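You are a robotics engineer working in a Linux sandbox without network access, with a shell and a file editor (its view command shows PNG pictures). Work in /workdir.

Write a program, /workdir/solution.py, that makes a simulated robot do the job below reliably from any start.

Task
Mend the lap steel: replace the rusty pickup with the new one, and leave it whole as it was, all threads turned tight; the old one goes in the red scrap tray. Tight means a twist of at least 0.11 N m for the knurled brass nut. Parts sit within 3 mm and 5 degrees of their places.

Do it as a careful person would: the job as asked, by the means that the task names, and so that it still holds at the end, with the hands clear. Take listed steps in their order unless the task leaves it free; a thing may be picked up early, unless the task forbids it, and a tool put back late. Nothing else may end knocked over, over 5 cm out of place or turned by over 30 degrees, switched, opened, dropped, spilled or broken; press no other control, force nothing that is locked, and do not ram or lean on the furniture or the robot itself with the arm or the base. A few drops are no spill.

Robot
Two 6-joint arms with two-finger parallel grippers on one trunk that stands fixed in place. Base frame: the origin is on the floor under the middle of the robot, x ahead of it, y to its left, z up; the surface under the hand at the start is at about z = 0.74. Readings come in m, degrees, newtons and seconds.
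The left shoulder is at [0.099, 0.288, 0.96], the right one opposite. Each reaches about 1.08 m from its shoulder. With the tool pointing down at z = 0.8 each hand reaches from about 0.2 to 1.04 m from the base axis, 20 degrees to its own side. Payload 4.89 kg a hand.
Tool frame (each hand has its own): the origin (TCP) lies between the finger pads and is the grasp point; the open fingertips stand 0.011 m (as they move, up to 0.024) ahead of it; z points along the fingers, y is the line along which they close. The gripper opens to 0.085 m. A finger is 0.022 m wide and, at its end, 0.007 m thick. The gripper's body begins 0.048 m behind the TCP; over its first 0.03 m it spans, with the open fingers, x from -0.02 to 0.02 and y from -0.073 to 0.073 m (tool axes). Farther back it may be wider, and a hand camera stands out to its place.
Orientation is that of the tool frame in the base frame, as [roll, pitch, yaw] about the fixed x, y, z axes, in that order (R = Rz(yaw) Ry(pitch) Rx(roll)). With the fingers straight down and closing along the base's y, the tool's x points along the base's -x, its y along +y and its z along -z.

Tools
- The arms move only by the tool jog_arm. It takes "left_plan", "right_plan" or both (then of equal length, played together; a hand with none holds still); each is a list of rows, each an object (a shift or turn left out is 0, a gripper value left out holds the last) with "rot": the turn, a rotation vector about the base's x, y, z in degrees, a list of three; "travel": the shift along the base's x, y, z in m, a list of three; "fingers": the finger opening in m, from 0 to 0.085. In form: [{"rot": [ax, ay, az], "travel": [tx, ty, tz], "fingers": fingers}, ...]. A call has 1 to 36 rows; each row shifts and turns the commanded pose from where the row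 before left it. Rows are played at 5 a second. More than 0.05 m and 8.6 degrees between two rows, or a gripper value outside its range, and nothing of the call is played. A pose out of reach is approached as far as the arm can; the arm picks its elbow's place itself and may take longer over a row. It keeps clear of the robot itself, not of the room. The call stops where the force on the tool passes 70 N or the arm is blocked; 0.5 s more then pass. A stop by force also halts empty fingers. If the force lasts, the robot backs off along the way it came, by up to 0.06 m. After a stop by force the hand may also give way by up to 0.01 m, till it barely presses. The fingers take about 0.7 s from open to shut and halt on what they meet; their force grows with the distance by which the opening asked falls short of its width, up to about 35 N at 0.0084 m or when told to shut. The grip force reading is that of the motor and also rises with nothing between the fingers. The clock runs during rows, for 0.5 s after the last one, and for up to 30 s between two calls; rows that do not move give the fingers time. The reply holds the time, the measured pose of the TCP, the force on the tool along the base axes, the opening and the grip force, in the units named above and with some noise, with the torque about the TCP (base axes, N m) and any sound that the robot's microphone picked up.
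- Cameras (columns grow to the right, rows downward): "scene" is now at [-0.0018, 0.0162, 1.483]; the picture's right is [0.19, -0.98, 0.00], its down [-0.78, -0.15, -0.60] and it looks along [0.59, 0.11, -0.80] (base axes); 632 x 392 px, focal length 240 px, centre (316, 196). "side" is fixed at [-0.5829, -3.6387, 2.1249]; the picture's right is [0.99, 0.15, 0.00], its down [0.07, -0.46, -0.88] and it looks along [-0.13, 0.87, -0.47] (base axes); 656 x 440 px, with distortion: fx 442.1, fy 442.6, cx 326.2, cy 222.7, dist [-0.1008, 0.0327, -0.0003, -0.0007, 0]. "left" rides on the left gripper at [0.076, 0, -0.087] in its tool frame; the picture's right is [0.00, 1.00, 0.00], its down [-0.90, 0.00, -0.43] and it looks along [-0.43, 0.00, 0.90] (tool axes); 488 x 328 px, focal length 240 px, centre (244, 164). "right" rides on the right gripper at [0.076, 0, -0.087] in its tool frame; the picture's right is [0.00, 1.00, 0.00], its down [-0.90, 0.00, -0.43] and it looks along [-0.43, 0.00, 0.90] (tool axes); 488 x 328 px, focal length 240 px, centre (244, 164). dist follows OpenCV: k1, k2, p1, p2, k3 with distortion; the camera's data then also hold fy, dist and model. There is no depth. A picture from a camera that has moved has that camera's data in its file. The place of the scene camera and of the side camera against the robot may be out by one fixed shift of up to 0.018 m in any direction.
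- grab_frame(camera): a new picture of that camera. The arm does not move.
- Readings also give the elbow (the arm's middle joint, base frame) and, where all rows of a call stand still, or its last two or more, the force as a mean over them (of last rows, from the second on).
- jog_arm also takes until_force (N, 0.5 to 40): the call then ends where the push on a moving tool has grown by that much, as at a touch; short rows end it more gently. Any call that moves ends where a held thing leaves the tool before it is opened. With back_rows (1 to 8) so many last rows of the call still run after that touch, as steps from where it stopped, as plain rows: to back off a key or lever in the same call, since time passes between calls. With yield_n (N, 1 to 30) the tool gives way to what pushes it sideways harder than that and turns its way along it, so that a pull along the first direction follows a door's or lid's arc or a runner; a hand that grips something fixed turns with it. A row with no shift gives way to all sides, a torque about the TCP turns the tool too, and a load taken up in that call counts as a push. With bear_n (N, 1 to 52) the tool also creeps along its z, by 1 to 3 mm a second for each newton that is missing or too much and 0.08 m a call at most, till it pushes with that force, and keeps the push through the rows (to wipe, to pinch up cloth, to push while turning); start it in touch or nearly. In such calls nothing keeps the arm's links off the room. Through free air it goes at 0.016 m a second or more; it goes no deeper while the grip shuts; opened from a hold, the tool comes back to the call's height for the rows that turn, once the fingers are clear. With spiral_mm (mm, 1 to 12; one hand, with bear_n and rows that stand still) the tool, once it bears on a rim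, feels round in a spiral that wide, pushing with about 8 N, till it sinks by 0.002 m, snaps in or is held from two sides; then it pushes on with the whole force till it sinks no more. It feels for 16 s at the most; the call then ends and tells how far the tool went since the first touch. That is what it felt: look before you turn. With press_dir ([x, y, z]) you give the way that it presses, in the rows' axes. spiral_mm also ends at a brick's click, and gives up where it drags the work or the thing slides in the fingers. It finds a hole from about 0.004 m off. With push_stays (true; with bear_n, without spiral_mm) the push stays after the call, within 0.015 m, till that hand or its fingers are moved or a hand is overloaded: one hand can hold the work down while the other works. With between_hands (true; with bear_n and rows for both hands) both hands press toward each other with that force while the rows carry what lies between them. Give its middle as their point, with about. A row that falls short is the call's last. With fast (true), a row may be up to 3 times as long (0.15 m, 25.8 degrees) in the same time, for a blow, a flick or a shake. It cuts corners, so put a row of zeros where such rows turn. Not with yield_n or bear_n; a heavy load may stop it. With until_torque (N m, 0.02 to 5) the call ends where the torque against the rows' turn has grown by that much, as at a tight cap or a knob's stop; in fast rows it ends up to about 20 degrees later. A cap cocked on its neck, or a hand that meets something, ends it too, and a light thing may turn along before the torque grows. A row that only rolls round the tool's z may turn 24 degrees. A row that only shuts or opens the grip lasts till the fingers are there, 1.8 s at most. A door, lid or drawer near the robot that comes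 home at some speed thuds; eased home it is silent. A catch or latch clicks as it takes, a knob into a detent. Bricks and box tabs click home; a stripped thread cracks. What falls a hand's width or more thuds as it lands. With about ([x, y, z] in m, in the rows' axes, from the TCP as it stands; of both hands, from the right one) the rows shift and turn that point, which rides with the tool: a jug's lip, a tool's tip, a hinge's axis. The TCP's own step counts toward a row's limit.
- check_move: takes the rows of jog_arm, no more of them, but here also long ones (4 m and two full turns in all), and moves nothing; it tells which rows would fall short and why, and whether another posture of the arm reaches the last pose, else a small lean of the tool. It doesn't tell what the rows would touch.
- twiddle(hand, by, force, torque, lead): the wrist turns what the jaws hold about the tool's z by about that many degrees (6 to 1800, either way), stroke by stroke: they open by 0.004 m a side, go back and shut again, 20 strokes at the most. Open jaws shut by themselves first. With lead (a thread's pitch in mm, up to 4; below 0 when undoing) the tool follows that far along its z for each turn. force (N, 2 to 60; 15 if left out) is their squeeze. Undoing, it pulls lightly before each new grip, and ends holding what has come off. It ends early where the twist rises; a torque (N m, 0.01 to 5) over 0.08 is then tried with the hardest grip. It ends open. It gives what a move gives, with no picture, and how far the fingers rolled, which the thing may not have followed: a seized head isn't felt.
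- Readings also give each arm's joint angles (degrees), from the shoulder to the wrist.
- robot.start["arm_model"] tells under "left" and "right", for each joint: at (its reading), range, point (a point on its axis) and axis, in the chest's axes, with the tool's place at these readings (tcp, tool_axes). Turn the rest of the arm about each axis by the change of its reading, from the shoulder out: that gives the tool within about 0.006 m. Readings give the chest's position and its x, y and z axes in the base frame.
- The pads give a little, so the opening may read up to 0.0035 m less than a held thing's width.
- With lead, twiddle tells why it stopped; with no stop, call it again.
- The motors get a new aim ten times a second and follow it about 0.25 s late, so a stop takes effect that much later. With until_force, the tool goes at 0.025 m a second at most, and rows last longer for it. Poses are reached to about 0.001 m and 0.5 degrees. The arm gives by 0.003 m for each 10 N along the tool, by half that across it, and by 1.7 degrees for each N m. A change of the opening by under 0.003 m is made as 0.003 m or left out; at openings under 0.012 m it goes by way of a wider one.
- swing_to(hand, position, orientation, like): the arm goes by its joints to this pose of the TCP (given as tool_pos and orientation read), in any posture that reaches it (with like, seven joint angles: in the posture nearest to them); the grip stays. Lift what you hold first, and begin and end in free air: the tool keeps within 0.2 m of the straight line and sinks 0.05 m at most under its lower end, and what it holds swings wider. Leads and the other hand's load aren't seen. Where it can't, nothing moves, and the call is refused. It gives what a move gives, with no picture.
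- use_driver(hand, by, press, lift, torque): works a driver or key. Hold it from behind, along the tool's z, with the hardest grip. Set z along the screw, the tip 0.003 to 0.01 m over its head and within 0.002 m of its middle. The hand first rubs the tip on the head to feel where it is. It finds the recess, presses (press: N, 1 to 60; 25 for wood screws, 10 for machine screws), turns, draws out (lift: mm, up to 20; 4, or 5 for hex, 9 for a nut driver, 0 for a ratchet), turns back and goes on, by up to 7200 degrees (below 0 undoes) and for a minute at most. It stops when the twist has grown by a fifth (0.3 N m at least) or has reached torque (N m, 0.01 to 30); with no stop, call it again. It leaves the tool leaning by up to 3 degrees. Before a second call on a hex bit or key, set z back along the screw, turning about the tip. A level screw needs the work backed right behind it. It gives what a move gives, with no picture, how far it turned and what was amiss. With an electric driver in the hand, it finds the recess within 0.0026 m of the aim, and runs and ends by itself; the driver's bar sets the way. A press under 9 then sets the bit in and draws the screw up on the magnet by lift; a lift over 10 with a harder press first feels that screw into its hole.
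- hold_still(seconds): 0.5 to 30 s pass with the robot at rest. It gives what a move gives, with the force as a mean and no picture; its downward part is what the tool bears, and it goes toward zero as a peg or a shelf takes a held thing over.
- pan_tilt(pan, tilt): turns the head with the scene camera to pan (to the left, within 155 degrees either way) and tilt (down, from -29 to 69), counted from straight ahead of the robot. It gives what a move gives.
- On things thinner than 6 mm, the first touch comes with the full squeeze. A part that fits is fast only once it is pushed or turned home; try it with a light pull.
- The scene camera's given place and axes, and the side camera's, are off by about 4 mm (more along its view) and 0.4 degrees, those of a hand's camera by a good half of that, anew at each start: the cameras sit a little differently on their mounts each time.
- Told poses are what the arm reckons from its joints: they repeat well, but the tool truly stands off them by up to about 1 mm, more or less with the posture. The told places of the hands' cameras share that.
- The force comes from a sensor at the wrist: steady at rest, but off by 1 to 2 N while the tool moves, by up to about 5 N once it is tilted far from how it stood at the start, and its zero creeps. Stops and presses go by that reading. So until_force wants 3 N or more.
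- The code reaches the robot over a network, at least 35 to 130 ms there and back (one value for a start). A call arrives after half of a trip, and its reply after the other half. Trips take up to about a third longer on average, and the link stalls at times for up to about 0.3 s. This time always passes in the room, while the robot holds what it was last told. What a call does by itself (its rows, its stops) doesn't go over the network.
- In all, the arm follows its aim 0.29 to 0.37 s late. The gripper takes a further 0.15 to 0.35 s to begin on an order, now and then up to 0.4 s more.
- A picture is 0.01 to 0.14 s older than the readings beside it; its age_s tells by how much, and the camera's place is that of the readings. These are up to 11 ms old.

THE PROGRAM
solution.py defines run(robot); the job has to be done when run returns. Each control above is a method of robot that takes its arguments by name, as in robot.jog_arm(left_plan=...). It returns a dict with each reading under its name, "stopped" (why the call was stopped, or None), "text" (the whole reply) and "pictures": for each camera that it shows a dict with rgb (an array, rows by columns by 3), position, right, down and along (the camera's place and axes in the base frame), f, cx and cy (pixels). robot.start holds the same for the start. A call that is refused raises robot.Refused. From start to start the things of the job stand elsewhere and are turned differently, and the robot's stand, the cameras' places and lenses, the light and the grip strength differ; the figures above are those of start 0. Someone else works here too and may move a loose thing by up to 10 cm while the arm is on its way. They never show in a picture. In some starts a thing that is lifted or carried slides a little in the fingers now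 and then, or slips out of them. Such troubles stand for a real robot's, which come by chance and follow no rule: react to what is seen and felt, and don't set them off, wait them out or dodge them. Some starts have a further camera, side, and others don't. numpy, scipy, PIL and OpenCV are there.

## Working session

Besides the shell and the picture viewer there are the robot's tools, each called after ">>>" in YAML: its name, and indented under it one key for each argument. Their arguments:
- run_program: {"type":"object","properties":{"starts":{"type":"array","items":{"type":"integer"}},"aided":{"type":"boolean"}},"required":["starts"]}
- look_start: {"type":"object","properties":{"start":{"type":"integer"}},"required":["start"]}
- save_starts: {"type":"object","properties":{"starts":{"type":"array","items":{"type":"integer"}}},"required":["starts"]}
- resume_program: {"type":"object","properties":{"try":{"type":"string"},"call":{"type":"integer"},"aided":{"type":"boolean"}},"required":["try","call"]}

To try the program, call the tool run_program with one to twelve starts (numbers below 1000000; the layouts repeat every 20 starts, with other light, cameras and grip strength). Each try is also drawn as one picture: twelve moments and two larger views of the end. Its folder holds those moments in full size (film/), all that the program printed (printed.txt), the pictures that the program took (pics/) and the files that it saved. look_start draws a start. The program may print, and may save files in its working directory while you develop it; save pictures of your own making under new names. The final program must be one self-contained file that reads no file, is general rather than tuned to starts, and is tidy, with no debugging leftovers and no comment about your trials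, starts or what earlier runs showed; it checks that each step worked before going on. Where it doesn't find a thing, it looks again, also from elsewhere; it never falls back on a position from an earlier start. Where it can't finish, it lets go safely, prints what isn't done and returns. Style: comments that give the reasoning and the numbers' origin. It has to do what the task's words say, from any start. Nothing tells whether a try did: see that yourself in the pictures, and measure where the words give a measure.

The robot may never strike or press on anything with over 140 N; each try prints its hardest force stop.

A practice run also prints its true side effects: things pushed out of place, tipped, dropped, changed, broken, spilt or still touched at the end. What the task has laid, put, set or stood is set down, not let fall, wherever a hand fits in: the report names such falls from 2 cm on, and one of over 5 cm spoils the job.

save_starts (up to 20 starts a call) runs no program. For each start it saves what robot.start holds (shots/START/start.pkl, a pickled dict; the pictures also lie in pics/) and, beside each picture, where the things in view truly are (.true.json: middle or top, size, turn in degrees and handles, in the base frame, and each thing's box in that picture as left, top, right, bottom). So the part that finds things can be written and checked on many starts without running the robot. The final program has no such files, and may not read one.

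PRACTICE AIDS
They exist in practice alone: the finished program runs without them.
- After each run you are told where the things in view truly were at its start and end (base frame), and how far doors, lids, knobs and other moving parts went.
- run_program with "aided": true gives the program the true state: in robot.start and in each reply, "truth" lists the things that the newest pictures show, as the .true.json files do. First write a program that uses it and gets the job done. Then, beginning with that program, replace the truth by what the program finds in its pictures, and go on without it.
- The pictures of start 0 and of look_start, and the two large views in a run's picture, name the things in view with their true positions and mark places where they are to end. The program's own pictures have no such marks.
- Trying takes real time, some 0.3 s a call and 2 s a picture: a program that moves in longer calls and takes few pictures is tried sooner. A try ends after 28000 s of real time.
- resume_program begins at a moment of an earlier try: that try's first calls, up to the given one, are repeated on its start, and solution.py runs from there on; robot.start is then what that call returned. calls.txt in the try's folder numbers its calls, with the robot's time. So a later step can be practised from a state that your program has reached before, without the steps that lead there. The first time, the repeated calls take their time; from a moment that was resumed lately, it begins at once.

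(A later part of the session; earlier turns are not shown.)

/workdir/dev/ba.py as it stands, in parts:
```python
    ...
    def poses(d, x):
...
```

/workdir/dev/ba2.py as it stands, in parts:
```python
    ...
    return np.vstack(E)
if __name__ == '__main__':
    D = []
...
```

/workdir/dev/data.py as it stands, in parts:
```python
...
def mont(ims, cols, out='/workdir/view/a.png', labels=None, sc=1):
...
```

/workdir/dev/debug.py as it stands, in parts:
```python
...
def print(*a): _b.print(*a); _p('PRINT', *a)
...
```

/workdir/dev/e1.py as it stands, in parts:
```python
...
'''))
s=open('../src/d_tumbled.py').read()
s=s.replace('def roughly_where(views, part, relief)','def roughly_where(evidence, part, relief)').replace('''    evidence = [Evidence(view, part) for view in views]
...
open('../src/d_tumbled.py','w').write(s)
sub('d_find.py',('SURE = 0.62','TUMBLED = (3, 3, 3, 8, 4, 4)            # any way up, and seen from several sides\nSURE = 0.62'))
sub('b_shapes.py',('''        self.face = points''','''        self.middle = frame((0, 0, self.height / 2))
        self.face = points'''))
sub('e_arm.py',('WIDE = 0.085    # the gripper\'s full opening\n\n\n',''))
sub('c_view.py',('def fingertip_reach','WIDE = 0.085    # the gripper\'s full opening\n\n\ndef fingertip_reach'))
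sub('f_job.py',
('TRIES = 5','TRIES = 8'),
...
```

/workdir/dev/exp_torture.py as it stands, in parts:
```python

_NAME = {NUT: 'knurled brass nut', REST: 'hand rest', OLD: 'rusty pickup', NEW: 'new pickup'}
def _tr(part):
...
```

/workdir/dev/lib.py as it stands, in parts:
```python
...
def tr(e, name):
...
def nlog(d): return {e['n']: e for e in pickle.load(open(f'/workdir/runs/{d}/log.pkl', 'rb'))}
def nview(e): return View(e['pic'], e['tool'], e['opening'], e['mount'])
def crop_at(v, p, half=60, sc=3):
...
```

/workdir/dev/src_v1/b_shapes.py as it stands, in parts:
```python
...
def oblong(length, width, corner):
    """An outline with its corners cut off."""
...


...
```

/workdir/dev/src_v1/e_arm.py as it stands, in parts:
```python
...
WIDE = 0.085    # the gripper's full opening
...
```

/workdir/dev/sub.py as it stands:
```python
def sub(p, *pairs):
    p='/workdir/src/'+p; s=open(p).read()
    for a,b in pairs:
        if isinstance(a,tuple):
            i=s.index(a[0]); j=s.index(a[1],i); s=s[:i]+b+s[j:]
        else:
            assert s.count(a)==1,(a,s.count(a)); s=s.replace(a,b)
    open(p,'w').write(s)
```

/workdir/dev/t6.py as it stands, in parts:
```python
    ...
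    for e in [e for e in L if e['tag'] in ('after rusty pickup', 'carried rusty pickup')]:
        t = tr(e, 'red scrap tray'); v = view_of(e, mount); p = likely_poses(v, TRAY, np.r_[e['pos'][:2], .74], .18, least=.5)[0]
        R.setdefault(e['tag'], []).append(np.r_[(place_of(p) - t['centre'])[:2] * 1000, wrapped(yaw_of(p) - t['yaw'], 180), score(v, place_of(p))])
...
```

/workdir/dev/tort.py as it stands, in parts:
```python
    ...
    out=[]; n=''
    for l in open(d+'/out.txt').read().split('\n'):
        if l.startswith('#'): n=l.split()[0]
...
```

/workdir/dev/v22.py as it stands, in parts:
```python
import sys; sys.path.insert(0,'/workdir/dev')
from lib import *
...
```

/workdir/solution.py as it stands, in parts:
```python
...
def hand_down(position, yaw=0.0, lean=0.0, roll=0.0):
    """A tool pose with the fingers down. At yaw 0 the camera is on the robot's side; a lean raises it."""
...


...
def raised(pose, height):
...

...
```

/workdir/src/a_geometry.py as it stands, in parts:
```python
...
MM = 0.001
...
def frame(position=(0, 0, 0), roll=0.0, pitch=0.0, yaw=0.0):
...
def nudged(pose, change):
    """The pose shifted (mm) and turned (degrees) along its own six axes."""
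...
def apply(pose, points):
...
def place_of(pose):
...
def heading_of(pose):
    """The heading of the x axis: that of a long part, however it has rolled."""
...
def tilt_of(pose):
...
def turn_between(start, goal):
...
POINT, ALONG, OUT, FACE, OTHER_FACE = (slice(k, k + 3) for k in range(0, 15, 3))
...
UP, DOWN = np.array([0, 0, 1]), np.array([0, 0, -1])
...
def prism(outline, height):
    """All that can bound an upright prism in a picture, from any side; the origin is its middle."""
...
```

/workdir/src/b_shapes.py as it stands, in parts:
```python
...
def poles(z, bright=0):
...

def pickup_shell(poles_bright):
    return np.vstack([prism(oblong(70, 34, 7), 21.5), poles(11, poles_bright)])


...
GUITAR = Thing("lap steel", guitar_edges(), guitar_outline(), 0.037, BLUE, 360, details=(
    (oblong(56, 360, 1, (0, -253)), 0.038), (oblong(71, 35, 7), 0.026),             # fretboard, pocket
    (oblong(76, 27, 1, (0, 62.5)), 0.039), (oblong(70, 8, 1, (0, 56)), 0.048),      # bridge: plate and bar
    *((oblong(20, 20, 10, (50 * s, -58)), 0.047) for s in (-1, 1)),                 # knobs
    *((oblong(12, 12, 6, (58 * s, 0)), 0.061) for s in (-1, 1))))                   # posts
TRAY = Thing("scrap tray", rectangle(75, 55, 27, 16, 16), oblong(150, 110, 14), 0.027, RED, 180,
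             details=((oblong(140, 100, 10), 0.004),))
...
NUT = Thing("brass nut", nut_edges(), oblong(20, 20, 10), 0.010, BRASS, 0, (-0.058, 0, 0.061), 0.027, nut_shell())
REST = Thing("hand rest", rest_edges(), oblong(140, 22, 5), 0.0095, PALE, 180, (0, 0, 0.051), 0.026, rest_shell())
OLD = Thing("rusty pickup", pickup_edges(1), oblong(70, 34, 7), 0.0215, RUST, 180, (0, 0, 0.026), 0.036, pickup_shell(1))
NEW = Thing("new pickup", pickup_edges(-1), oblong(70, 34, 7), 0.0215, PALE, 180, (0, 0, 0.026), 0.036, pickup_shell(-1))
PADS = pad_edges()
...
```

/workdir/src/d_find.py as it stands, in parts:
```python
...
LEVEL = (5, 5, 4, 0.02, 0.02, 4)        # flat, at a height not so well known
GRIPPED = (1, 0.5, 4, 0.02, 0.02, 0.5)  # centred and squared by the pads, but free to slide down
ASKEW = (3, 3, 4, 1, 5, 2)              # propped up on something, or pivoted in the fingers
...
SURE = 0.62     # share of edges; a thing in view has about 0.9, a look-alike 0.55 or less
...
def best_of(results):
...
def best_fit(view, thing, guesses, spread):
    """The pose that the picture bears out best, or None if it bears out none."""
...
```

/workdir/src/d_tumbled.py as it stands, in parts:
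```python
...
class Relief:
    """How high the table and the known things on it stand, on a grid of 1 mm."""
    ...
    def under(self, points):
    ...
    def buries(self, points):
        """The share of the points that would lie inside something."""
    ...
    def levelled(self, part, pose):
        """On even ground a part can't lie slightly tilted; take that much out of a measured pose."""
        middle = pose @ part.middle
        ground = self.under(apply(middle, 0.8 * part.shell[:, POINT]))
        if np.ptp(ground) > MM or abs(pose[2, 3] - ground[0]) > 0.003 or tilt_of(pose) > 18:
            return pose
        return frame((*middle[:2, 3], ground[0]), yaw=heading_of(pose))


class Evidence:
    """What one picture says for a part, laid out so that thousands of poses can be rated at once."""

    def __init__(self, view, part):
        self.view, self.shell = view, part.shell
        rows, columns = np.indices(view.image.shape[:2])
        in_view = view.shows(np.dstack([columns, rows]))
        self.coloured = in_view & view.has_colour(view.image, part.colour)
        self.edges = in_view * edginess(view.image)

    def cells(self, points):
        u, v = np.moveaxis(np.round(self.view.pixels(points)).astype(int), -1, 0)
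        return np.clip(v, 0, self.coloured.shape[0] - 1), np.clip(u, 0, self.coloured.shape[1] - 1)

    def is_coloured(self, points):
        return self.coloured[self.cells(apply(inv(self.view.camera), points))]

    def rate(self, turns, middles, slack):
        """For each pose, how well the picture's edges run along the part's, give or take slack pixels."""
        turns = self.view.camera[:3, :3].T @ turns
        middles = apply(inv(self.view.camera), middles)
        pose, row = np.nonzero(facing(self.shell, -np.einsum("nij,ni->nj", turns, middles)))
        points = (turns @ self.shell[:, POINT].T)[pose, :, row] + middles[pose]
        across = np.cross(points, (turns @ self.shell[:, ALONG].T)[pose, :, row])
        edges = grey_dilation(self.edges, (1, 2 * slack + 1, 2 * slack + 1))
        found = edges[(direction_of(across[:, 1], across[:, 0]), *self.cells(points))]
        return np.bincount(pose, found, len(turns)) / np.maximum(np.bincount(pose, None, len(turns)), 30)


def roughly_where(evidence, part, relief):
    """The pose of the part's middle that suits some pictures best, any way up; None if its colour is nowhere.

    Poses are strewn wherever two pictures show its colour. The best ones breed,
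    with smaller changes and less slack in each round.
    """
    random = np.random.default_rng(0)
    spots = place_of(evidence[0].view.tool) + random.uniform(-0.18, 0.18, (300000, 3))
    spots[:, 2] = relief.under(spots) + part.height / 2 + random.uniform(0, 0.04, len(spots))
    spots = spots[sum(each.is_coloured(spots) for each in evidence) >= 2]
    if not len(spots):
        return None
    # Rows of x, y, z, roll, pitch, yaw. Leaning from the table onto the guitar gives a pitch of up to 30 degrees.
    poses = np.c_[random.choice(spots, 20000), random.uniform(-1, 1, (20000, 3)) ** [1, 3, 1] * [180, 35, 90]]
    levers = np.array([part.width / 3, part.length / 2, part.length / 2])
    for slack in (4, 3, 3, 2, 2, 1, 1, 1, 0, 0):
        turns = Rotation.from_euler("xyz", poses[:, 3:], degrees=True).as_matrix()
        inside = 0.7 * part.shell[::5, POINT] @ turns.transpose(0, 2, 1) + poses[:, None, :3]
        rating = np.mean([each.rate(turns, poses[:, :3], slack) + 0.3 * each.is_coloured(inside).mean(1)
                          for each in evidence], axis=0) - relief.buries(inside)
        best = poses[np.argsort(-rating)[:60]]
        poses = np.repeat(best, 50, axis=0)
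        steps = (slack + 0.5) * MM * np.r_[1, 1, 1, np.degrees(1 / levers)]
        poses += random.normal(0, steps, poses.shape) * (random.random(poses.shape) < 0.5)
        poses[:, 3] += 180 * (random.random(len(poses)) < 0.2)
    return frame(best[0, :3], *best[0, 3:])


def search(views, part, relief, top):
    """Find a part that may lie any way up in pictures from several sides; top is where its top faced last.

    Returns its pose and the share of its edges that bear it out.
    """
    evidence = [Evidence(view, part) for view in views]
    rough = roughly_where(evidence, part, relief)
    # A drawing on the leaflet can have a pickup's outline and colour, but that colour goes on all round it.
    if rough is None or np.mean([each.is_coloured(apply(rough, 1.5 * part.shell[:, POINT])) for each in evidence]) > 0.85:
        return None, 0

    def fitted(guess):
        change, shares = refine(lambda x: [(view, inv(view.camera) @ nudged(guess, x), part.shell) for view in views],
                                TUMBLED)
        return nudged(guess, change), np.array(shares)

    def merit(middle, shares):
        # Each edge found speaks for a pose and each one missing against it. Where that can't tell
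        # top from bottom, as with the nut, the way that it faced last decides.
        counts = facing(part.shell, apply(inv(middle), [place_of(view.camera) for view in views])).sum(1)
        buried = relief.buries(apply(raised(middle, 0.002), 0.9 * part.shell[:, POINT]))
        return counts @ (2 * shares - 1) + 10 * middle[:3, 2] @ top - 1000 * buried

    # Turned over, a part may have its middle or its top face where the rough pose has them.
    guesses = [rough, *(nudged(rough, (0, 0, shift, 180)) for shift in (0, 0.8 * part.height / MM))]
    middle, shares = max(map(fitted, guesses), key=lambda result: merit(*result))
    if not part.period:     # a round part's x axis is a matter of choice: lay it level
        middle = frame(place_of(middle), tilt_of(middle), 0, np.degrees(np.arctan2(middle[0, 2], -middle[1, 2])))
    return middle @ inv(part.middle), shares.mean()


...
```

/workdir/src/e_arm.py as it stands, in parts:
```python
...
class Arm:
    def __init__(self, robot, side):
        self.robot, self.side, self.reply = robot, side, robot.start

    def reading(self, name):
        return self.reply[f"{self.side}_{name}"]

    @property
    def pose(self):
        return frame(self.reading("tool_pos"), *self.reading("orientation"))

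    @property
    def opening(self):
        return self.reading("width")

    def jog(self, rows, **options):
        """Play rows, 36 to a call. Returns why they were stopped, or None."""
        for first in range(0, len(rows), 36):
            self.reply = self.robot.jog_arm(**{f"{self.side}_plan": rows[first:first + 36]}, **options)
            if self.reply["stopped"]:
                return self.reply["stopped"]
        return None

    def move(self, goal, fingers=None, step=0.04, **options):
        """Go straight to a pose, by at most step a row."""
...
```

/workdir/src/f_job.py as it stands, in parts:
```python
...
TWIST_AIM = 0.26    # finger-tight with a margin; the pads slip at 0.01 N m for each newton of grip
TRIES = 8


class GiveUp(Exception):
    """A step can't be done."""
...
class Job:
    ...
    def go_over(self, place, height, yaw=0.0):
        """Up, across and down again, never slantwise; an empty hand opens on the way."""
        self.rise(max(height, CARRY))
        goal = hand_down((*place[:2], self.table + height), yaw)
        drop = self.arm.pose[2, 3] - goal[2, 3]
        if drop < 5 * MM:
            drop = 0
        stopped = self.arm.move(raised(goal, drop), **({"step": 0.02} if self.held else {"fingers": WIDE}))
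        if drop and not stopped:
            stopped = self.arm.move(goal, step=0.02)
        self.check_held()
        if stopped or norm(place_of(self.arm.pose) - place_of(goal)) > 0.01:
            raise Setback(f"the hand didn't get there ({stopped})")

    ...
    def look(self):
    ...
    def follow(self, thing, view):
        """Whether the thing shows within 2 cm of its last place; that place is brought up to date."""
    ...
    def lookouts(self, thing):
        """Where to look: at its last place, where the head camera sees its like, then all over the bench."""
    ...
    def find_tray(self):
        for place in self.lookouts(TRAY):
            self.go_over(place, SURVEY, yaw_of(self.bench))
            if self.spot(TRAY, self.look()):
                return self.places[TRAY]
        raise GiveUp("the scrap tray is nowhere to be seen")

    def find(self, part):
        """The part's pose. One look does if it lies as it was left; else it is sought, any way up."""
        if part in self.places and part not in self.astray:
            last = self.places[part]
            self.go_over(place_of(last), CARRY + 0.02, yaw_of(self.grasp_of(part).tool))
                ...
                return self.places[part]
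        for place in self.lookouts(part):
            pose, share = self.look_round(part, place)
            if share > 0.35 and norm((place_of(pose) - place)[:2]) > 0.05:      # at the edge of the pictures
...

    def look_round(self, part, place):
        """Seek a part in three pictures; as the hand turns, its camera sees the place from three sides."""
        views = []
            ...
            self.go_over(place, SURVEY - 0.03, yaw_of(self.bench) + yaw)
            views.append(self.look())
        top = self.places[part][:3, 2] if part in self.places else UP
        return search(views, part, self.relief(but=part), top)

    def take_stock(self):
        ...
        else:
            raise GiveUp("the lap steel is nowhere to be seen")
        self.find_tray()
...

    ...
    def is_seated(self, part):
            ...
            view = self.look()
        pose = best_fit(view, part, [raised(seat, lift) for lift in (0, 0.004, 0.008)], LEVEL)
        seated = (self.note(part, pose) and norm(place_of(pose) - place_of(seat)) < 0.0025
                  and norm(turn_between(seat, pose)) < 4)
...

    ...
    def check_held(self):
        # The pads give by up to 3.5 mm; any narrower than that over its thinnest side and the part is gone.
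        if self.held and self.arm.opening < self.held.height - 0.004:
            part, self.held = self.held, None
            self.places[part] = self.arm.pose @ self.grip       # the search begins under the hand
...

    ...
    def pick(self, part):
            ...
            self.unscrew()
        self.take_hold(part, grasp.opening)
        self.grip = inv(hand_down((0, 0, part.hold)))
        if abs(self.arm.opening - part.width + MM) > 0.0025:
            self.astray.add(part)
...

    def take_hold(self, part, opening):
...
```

View /workdir/view/a.png

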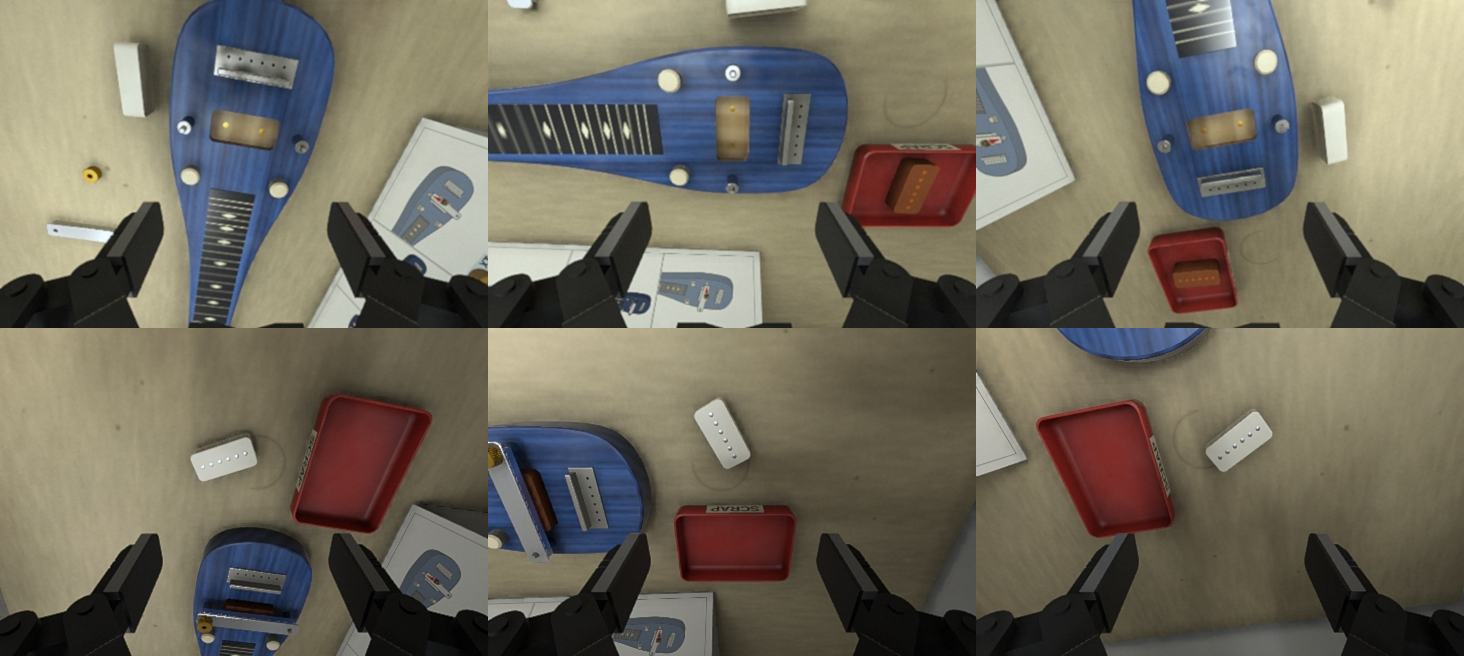

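```bash
cd /workdir/dev; python - <<'E'
from sub import sub
sub('d_tumbled.py',
(('''        """On even ground a part can't lie''',"\n\n\nclass Evidence"),
'''        """On even ground a part lies flat on one of its sides; take the rest of the tilt out of a measured pose."""
        middle = pose @ part.middle
        ground = self.under(apply(middle, 0.8 * part.shell[:, POINT]))
        quarters = round(np.degrees(np.arctan2(pose[2, 1], pose[2, 2])) / 90)
        height = part.width if quarters % 2 else part.height
        flat = frame((*middle[:2, 3], ground[0] + height / 2), 90 * quarters, 0, heading_of(pose))
        if np.ptp(ground) > MM or abs(flat[2, 3] - middle[2, 3]) > 0.003 or norm(turn_between(middle, flat)) > 18:
            return pose
        return flat @ inv(part.middle)'''),
("""        inside = 0.7 * part.shell[::5, POINT] @ turns.transpose(0, 2, 1) + poses[:, None, :3]
        rating = np.mean([each.rate(turns, poses[:, :3], slack) + 0.3 * each.is_coloured(inside).mean(1)
                          for each in evidence], axis=0) - relief.buries(inside)
""","""        inside, around = (scale * part.shell[::7, POINT] @ turns.transpose(0, 2, 1) + poses[:, None, :3]
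                          for scale in (0.7, 1.6))
        edges = np.mean([each.rate(turns, poses[:, :3], slack) for each in evidence], axis=0)
        colour, spill = (np.mean([each.is_coloured(points) for each in evidence], axis=(0, 2))
                         for points in (inside, around))
        # A drawing on the leaflet can have a pickup's outline and colour, but that colour goes on all round it.
        rating = edges + 0.3 * colour - np.maximum(spill - 0.6, 0) - relief.buries(inside)
"""),
(("    # A drawing on the leaflet can have a pickup's outline and colour, but that colour goes on all round it.\n    if rough","        return None, 0"),"    if rough is None:\n"),
("""    guesses = [rough, *(nudged(rough, (0, 0, shift, 180)) for shift in (0, 0.8 * part.height / MM))]
""","""    guesses = [nudged(rough, (0, 0, shift, roll + more)) for more in (-12, 0, 12)
               for shift, roll in ((0, 0), (0, 180), (0.8 * part.height / MM, 180))]
"""))
E
cat > t_search.py <<'E'
import sys,time,re,os; sys.path.insert(0,'/workdir/dev')
from lib import *
from multiprocessing import Pool
cv2.setNumThreads(0)
TH={t.name:t for t in (GUITAR,TRAY,NUT,REST,OLD,NEW)}
C={}
G={}
for e in pickle.load(open('/workdir/dev/drops.pkl','rb')):
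    if e['t']: G.setdefault(f"{e['run']}.{e['drop']}",{})[e['tag']]=e
for k,g in G.items():
    if 'side' in g: C[k]=([g[t] for t in ('survey','mid','side')],g['survey']['part'],g['survey']['t'])
for d in sorted(glob.glob('/workdir/runs/0[2-9]*')):
    r=os.path.basename(d)
    if r<'024' or not os.path.exists(d+'/out.txt'): continue
    txt=open(d+'/out.txt').read()
    if 'TRUE' not in txt: continue
    L=nlog(r)
    for m in re.finditer(r'>> look_round (\w+ \w+)((?:(?!>> ).)*?)<< look_round',txt,re.S):
        es=[L[int(n)] for n in re.findall(r'#(\d+) look',m[2])]
        ts=[t for t in (tr(e,m[1].replace('brass','knurled brass')) for e in es) if t]
        if ts and ts[0]['centre']!=ts[-1]['centre']: continue
        C[f"{r}#{es[-1]['n']}"]=(es,m[1],ts[-1] if ts else None)
def case(k):
    es,name,t=C[k]; part=TH[name]
    places={TH[n]:p for n,p in es[0]['places'].items() if n in ('lap steel','scrap tray')}
    for x in es:
      for u in x['truth']:
        p=TH.get(u['name'].replace('knurled ',''))
        if p and p.seat is not None and p is not part: places[p]=frame(np.array(u['centre'])-[0,0,p.height/2],yaw=u['yaw']+90)
        if u['name']=='red scrap tray': places[TRAY]=frame(np.array(u['centre'])-[0,0,0.014],yaw=u['yaw'])
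    return [nview(e) for e in es],part,Relief(places[GUITAR][2,3],places),t
def one(k):
    views,part,relief,t=case(k); t0=time.time()
    p,q=search(views,part,relief,UP*(part is NUT))
    return k,part.name,None if p is None else relief.levelled(part,p)@part.middle,q,t,time.time()-t0,t and norm((place_of(views[0].tool)-t['centre'])[:2])
if __name__=='__main__':
    keys=[k for k in C if not sys.argv[1:] or any(a in k or a in C[k][1] for a in sys.argv[1:])]
    R=Pool(2).map(one,keys,1); good={}
    for k,n,a,q,t,dt,dist in R:
        if a is None or t is None: print(k,n,'none' if a is None else f'FALSE q {q:.2f}',dist and round(dist,2)); continue
        err=(place_of(a)-t['centre'])*1000; dtl=tilt_of(a)-t['tilt']
        if n=='brass nut': dtl=min(abs(dtl),abs(180-tilt_of(a)-t['tilt']))
        ok=norm(err)<3 and abs(dtl)<8
        if ok: good.setdefault(n,[]).append(q)
        if not(ok and q>0.75): print(k,n,err.round(1),f'tilt {tilt_of(a):.0f}/{t["tilt"]} q {q:.2f} dist {dist:.2f}')
    print(len(R),'cases',np.mean([r[5] for r in R]).round(1),'s',{n:(len(q),np.percentile(q,[0,10,50])) for n,q in good.items()})
E
OMP_NUM_THREADS=1 timeout 570 python t_search.py
```

```text
13.4 hand rest [-0.1  1.7  2.5] tilt 16/0 q 0.79 dist 0.00
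14.7 new pickup [ 2.7  2.7 -0.4] tilt 90/90 q 0.90 dist 0.00
024_start2#319 brass nut FALSE q 0.99 None
029_start10#419 rusty pickup [ 3.8  3.3 11.8] tilt 124/159 q 0.65 dist 0.06
029_start10#426 rusty pickup none 0.3
029_start10#432 rusty pickup [ -5.1 -57.   50.8] tilt 141/159 q 0.30 dist 0.25
029_start10#438 rusty pickup [-2.  -1.7  8.6] tilt 7/159 q 0.22 dist 0.09
029_start10#444 rusty pickup [ 2.4  3.6 15.4] tilt 118/159 q 0.59 dist 0.01
029_start10#450 rusty pickup [-1.6 -3.4 11.8] tilt 180/159 q 0.39 dist 0.18
029_start10#456 rusty pickup [-5.7 -5.3 12. ] tilt 67/159 q 0.34 dist 0.01
029_start10#462 rusty pickup none 0.44
029_start10#468 rusty pickup none 0.41
029_start10#474 rusty pickup none 0.37
029_start10#480 rusty pickup [ 3.2  3.5 12.4] tilt 124/159 q 0.61 dist 0.16
029_start10#486 rusty pickup [ 2.3  3.8 16.3] tilt 118/159 q 0.58 dist 0.00
029_start10#492 rusty pickup [3.7 4.1 6.1] tilt 4/159 q 0.33 dist 0.05
029_start11#26 new pickup [-0.1 -0.6 -0.3] tilt 0/0 q 0.75 dist 0.02
029_start11#368 brass nut FALSE q 0.99 None
029_start11#446 brass nut [-0.4 -1.4 -3.1] tilt 62/90 q 0.80 dist 0.00
029_start4#207 new pickup [-4.   0.1  0.6] tilt 90/90 q 0.58 dist 0.12
029_start7#183 new pickup [-0.5  1.2 -0.7] tilt 0/0 q 0.75 dist 0.06
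269 cases 2.7 s {'brass nut': (81, array([0.78, 0.88, 0.98])), 'hand rest': (58, array([0.76, 0.83, 0.89])), 'new pickup': (70, array([0.75, 0.81, 0.92])), 'rusty pickup': (41, array([0.77, 0.9 , 0.96]))}
```

```bash
cd /workdir/dev; python - <<'E'
from sub import sub
sub('b_shapes.py',("""def pickup_shell(poles_bright):
    return np.vstack([prism(oblong(70, 34, 7), 21.5), poles(11, poles_bright)])""","""def pickup_shell():
    return np.vstack([prism(oblong(70, 34, 7), 21.5), poles(11)])"""),("pickup_shell(1)","pickup_shell()"),("pickup_shell(-1)","pickup_shell()"))
E
OMP_NUM_THREADS=1 timeout 570 python t_search.py pickup | grep -v '029_start10#4'
```

```text
14.7 new pickup [ 2.7  2.7 -0.4] tilt 90/90 q 0.90 dist 0.00
029_start4#207 new pickup [-4.   0.1  0.6] tilt 90/90 q 0.58 dist 0.12
126 cases 2.5 s {'new pickup': (70, array([0.81, 0.85, 0.92])), 'rusty pickup': (41, array([0.77, 0.9 , 0.96]))}
```

```bash
cd /workdir/dev; for p in 'new pickup' 'rusty pickup' 'hand rest' 'brass nut' 'lap steel'; do grep "FIT $p" ../runs/02[349]*/out.txt ../runs/01[458]*/out.txt | sed 's/.*runs.//; s/.out.txt: *FIT//' | awk '{print $5,$1,$4,($6=="None"?"None":"")}' | sort | head -14 | tr '\n' ';'; echo; echo; done
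```

```text
q=0.24 018_start22 lying None;q=0.65 018_start22 gripped ;q=0.66 018_start22 gripped ;q=0.68 018_start22 gripped ;q=0.70 018_start22 gripped ;q=0.72 018_start22 gripped ;q=0.73 018_start22 gripped ;q=0.73 018_start22 gripped ;q=0.73 018_start22 gripped ;q=0.74 018_start22 gripped ;q=0.74 018_start22 gripped ;q=0.75 018_start22 gripped ;q=0.76 018_start22 gripped ;q=0.76 018_start22 lying ;

q=0.79 029_start10 gripped ;q=0.80 029_start10 gripped ;q=0.81 029_start10 gripped ;q=0.83 018_start26 gripped ;q=0.83 029_start10 gripped ;q=0.83 029_start10 gripped ;q=0.87 029_start10 gripped ;q=0.88 018_start26 gripped ;q=0.88 018_start28 gripped ;q=0.88 018_start28 gripped ;q=0.88 018_start28 gripped ;q=0.88 018_start30 gripped ;q=0.90 029_start6 gripped ;q=0.90 029_start9 gripped ;

q=0.00 029_start11 lying None;q=0.00 029_start11 lying None;q=0.00 029_start9 lying None;q=0.00 029_start9 lying None;q=0.66 018_start24 gripped ;q=0.71 029_start6 gripped ;q=0.75 029_start8 gripped ;q=0.76 018_start24 gripped ;q=0.76 029_start6 gripped ;q=0.77 024_start1 gripped ;q=0.77 029_start6 gripped ;q=0.78 023_start22 gripped ;q=0.78 029_start11 gripped ;q=0.78 029_start4 gripped ;

q=0.00 024_start2 lying None;q=0.00 024_start2 lying None;q=0.00 029_start10 lying None;q=0.00 029_start10 lying None;q=0.00 029_start6 lying None;q=0.00 029_start6 lying None;q=0.38 018_start30 lying None;q=0.43 018_start24 lying None;q=0.71 018_start28 lying ;q=0.73 018_start28 gripped ;q=0.74 029_start4 gripped ;q=0.74 029_start4 lying ;q=0.75 029_start6 level ;q=0.76 029_start9 lying ;

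q=0.89 024_start1 lying ;q=0.90 024_start2 lying ;q=0.91 029_start9 lying ;q=0.92 018_start22 lying ;q=0.92 023_start23 lying ;q=0.92 024_start1 lying ;q=0.92 024_start2 lying ;q=0.92 029_start6 lying ;q=0.92 029_start6 lying ;q=0.92 029_start6 lying ;q=0.92 029_start7 lying ;q=0.92 029_start9 lying ;q=0.93 018_start25 lying ;q=0.93 018_start25 lying ;
```

```bash
cd /workdir/dev; sed -n '/^#208 /,/^#222 /p' ../runs/024_start0/out.txt | sed 's/ jog_arm//; s/ t=[0-9.]*//; s/ J=\[[^]]*\]//' | cut -c1-200; python - <<'E'
from lib import *
L=nlog('024_start0'); last=None
for n in L:
    t=tr(L[n],'lap steel guitar')
    if t and 190<n<240: print(n,t['centre'],t['yaw'],end='; ')
mont([crop_at(nview(L[n]),(0.541,0.063,0.797),70,3) for n in (204,206,208)],3)
E
```

```text
#208 look
<< look_round [542.0, 58.9, 794.8] yaw 29.3 tilt 52.0 0.8805555555555555
   TRUE ([541.0, 63.0, 797.0], 'bench', [-34.0, 14.0, 56.0], -61.0, 51) err [0.2, -0.5, 0.7]
<< find [542.0, 58.9, 794.8] yaw 29.3 tilt 52.0
>> grasp_of hand rest
<< grasp_of Grasp([541.2, 62.5, 817.6] yaw 18.5 tilt 180.0 open 35.1 depth 17.5 plain True)
#209  p=[0.5409, 0.0624, 0.9309] o=[-179.6, 0.1, -161.6] F=[0.4, -0.4, -0.3] T=[0.07, 0.05, 0.0] w=0.0853 g=0.1   
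#210  p=[0.5415, 0.0622, 0.8604] o=[179.7, -0.1, -161.5] F=[0.5, 0.2, 0.1] T=[-0.03, 0.08, 0.02] w=0.0853 g=0.1   
#211 {'until_force': 6} p=[0.5414, 0.0634, 0.853] o=[-179.8, -0.2, -161.5] F=[0.1, 0.5, 0.2] T=[-0.07, 0.01, 0.02] w=0.0356 g=0.1   
#212  p=[0.5413, 0.0621, 0.852] o=[179.8, 0.3, -161.5] F=[0.0, 0.3, 0.1] T=[-0.03, 0.01, 0.03] w=0.0356 g=0.0   
#213  p=[0.5412, 0.0623, 0.8529] o=[-179.6, 0.2, -161.5] F=[0.2, 0.3, -0.1] T=[-0.02, 0.04, 0.0] w=0.0356 g=0.0   
#214  p=[0.5413, 0.0622, 0.8529] o=[179.8, -0.3, -161.5] F=[-0.1, 0.0, -0.5] T=[-0.01, -0.01, 0.01] w=0.0356 g=0.0   
#215 {'until_force': 6} p=[0.5413, 0.0618, 0.8178] o=[179.8, -0.3, -161.5] F=[-0.1, -0.1, -0.1] T=[0.03, -0.03, 0.02] w=0.0356 g=0.0   
>> take_hold hand rest 0.03513814589261367
#216  p=[0.5406, 0.0658, 0.8186] o=[178.9, -0.2, -161.8] F=[-4.5, 10.8, 3.1] T=[0.29, 0.07, -0.17] w=0.0096 g=34.6   
#217 {'until_force': 6} p=[0.5404, 0.0659, 0.8184] o=[178.9, -0.1, -161.9] F=[-0.8, 1.9, 0.7] T=[0.0, -0.02, -0.03] w=0.0091 g=34.6  stopped in row 3 (left hand): the force on the tool changed by as m
PRINT Setback in 'put the hand rest back': the hand met something on its way.
>> pick hand rest
>> lay_out hand rest
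#218  p=[0.5401, 0.0658, 0.881] o=[179.0, -0.2, -161.8] F=[0.3, 0.1, -1.8] T=[-0.01, 0.03, -0.02] w=0.0091 g=34.5   
>> free_spot hand rest
<< free_spot [395.1, 49.1, 740.5] yaw 0.2 tilt 0.0
#220  p=[0.3951, 0.0481, 0.8806] o=[179.8, -0.1, -161.8] F=[0.4, 0.0, -0.7] T=[-0.02, 0.08, 0.01] w=0.0091 g=34.5   
>> let_down hand rest [0.3951, 0.0491, 0.7405] [0.0, 0.0, 0.0] yaw 5.4 tilt 137.7
#221 {'until_force': 8} p=[0.3939, 0.0385, 0.8105] o=[138.2, 6.2, -179.9] F=[1.0, 0.3, -2.2] T=[0.09, 0.09, 0.12] w=0.0091 g=34.4   
#222 {'until_force': 4} p=[0.3938, 0.0387, 0.7749] o=[138.3, 6.2, -179.9] F=[1.0, 0.5, -2.3] T=[0.12, 0.09, 0.11] w=0.0091 g=34.9   
191 [0.575, -0.161, 0.774] -90.0; 204 [0.575, -0.161, 0.774] -90.0; 206 [0.575, -0.161, 0.774] -90.0; 208 [0.575, -0.161, 0.774] -90.0; 219 [0.576, -0.164, 0.774] -90.0; 229 [0.576, -0.164, 0.774] -90.0; 231 [0.576, -0.164, 0.774] -90.0; 233 [0.576, -0.164, 0.774] -90.0; 237 [0.576, -0.164, 0.774] -90.0; 
```

View /workdir/view/a.png

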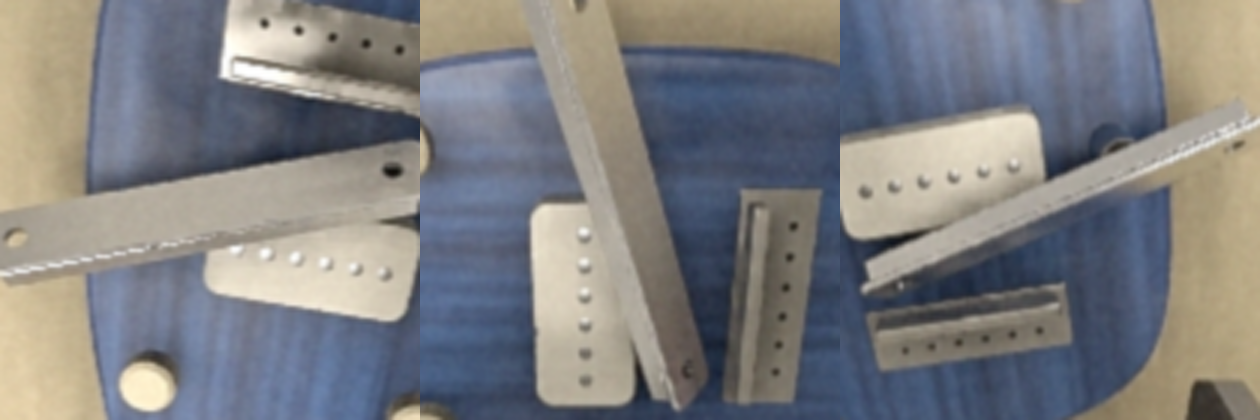

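```bash
cd /workdir/dev; python - <<'E'
from sub import sub
sub('d_find.py',
("GRIPPED = (1,","ON_STUD = (0.3, 1, 4, 0.02, 0.02, 4)    # where the line of sight meets the stud tells the height\nGRIPPED = (1,"))
sub('f_job.py',
("TRIES = 8\n","TRIES = 12         # for each step; putting a fallen part right can take several, and it may fall again\n"),
(("""        for place in self.lookouts(part):
            pose, share = self.look_round""","    def look_round"),
"""        sightings = []
        for place in self.lookouts(part):
            sightings.append(self.look_round(part, place))
            pose, share = sightings[-1]
            if 0.35 < share < 0.85 and norm((place_of(pose) - place)[:2]) > 0.05:   # at the edge of the pictures
                sightings.append(self.look_round(part, place_of(pose)))
            pose, share = best_of(sightings)
            if share > 0.72:    # a part in full view has 0.75 or more; short of that, look everywhere first
                break
        if share < SURE:
            raise GiveUp(f"the {part.name} is nowhere to be seen")
        self.places[part] = self.relief(but=part).levelled(part, pose)
        return self.places[part]

"""),
("""            views.append(self.look())
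        top = self.places""","""            views.append(self.look())
            self.follow(TRAY, views[-1])    # it is light, and a falling part can push it
        top = self.places"""),
("""        pose = best_fit(view, part, [raised(seat, lift) for lift in (0, 0.004, 0.008)], LEVEL)
""","""        guesses = [raised(seat, lift) for lift in (0, 0.004, 0.008)]
        pose = best_fit(view, part, guesses, ON_STUD if part is NUT else LEVEL)
"""),
("""        if self.held and self.arm.opening < self.held.height - 0.004:
""","""        if self.held and (self.arm.lost_load or self.arm.opening < self.held.height - 0.004):
"""),
("""        self.take_hold(part, grasp.opening)
        self.grip = inv(hand_down((0, 0, part.hold)))
""","""        # The pads will centre and square it.
        self.places[part] = self.arm.pose @ inv(hand_down((0, 0, part.hold)))
        self.take_hold(part, grasp.opening)
"""),
("""        stopped = self.arm.move(raised(goal, drop), **({"step": 0.02} if self.held else {"fingers": WIDE}))
""","""        fingers, step = (None, 0.02) if self.held else (WIDE, 0.04)
        stopped = self.arm.move(raised(goal, drop), fingers, step)
"""),
('"""Up, across and down again, never slantwise; an empty hand opens on the way."""','"""Up, across and down again, never slantwise. An empty hand opens on the way; a full one goes slower."""'))
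sub('e_arm.py',
("""    def jog(self""","""    @property
    def twist(self):
        \"\"\"The torque about the vertical; in touch, a reading scatters by 0.03 N m.\"\"\"
        return self.reading("wrist_torque")[2]

    @property
    def lost_load(self):
        return "left the tool" in (self.reply.get("stopped") or "")

    def jog(self"""))
s=open('/workdir/src/e_arm.py').read()
i=s.rindex("    @property\n    def twist")
open('/workdir/src/e_arm.py','w').write(s[:i].rstrip('\n')+'\n\n\n')
E
cd ..; ./build.sh; awk 'length>120{print FILENAME": "FNR": "$0}' src/*.py; python - <<'E'
import re,ast
s=open('/workdir/solution.py').read()
names=set()
for n in ast.walk(ast.parse(s)):
    if isinstance(n,(ast.FunctionDef,ast.ClassDef)): names.add(n.name)
    elif isinstance(n,ast.Name) and isinstance(n.ctx,ast.Store): names.add(n.id)
    elif isinstance(n,ast.alias): names.add(n.asname or n.name)
    elif isinstance(n,ast.arg): names.add(n.arg)
print([n for n in names if len(re.findall(r'\b'+n+r'\b',s))<2])
E
./build.sh dbg dev/exp_torture.py
```

```text
1417 solution.py
src/f_job.py: 478:                 self.helper.move(tips_at((place[0] + 0.018, place[1], self.table + height), 0, -20, part.width), step=0.02)
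['__post_init__', 'BODY_TOP']
1500 solution.py
```

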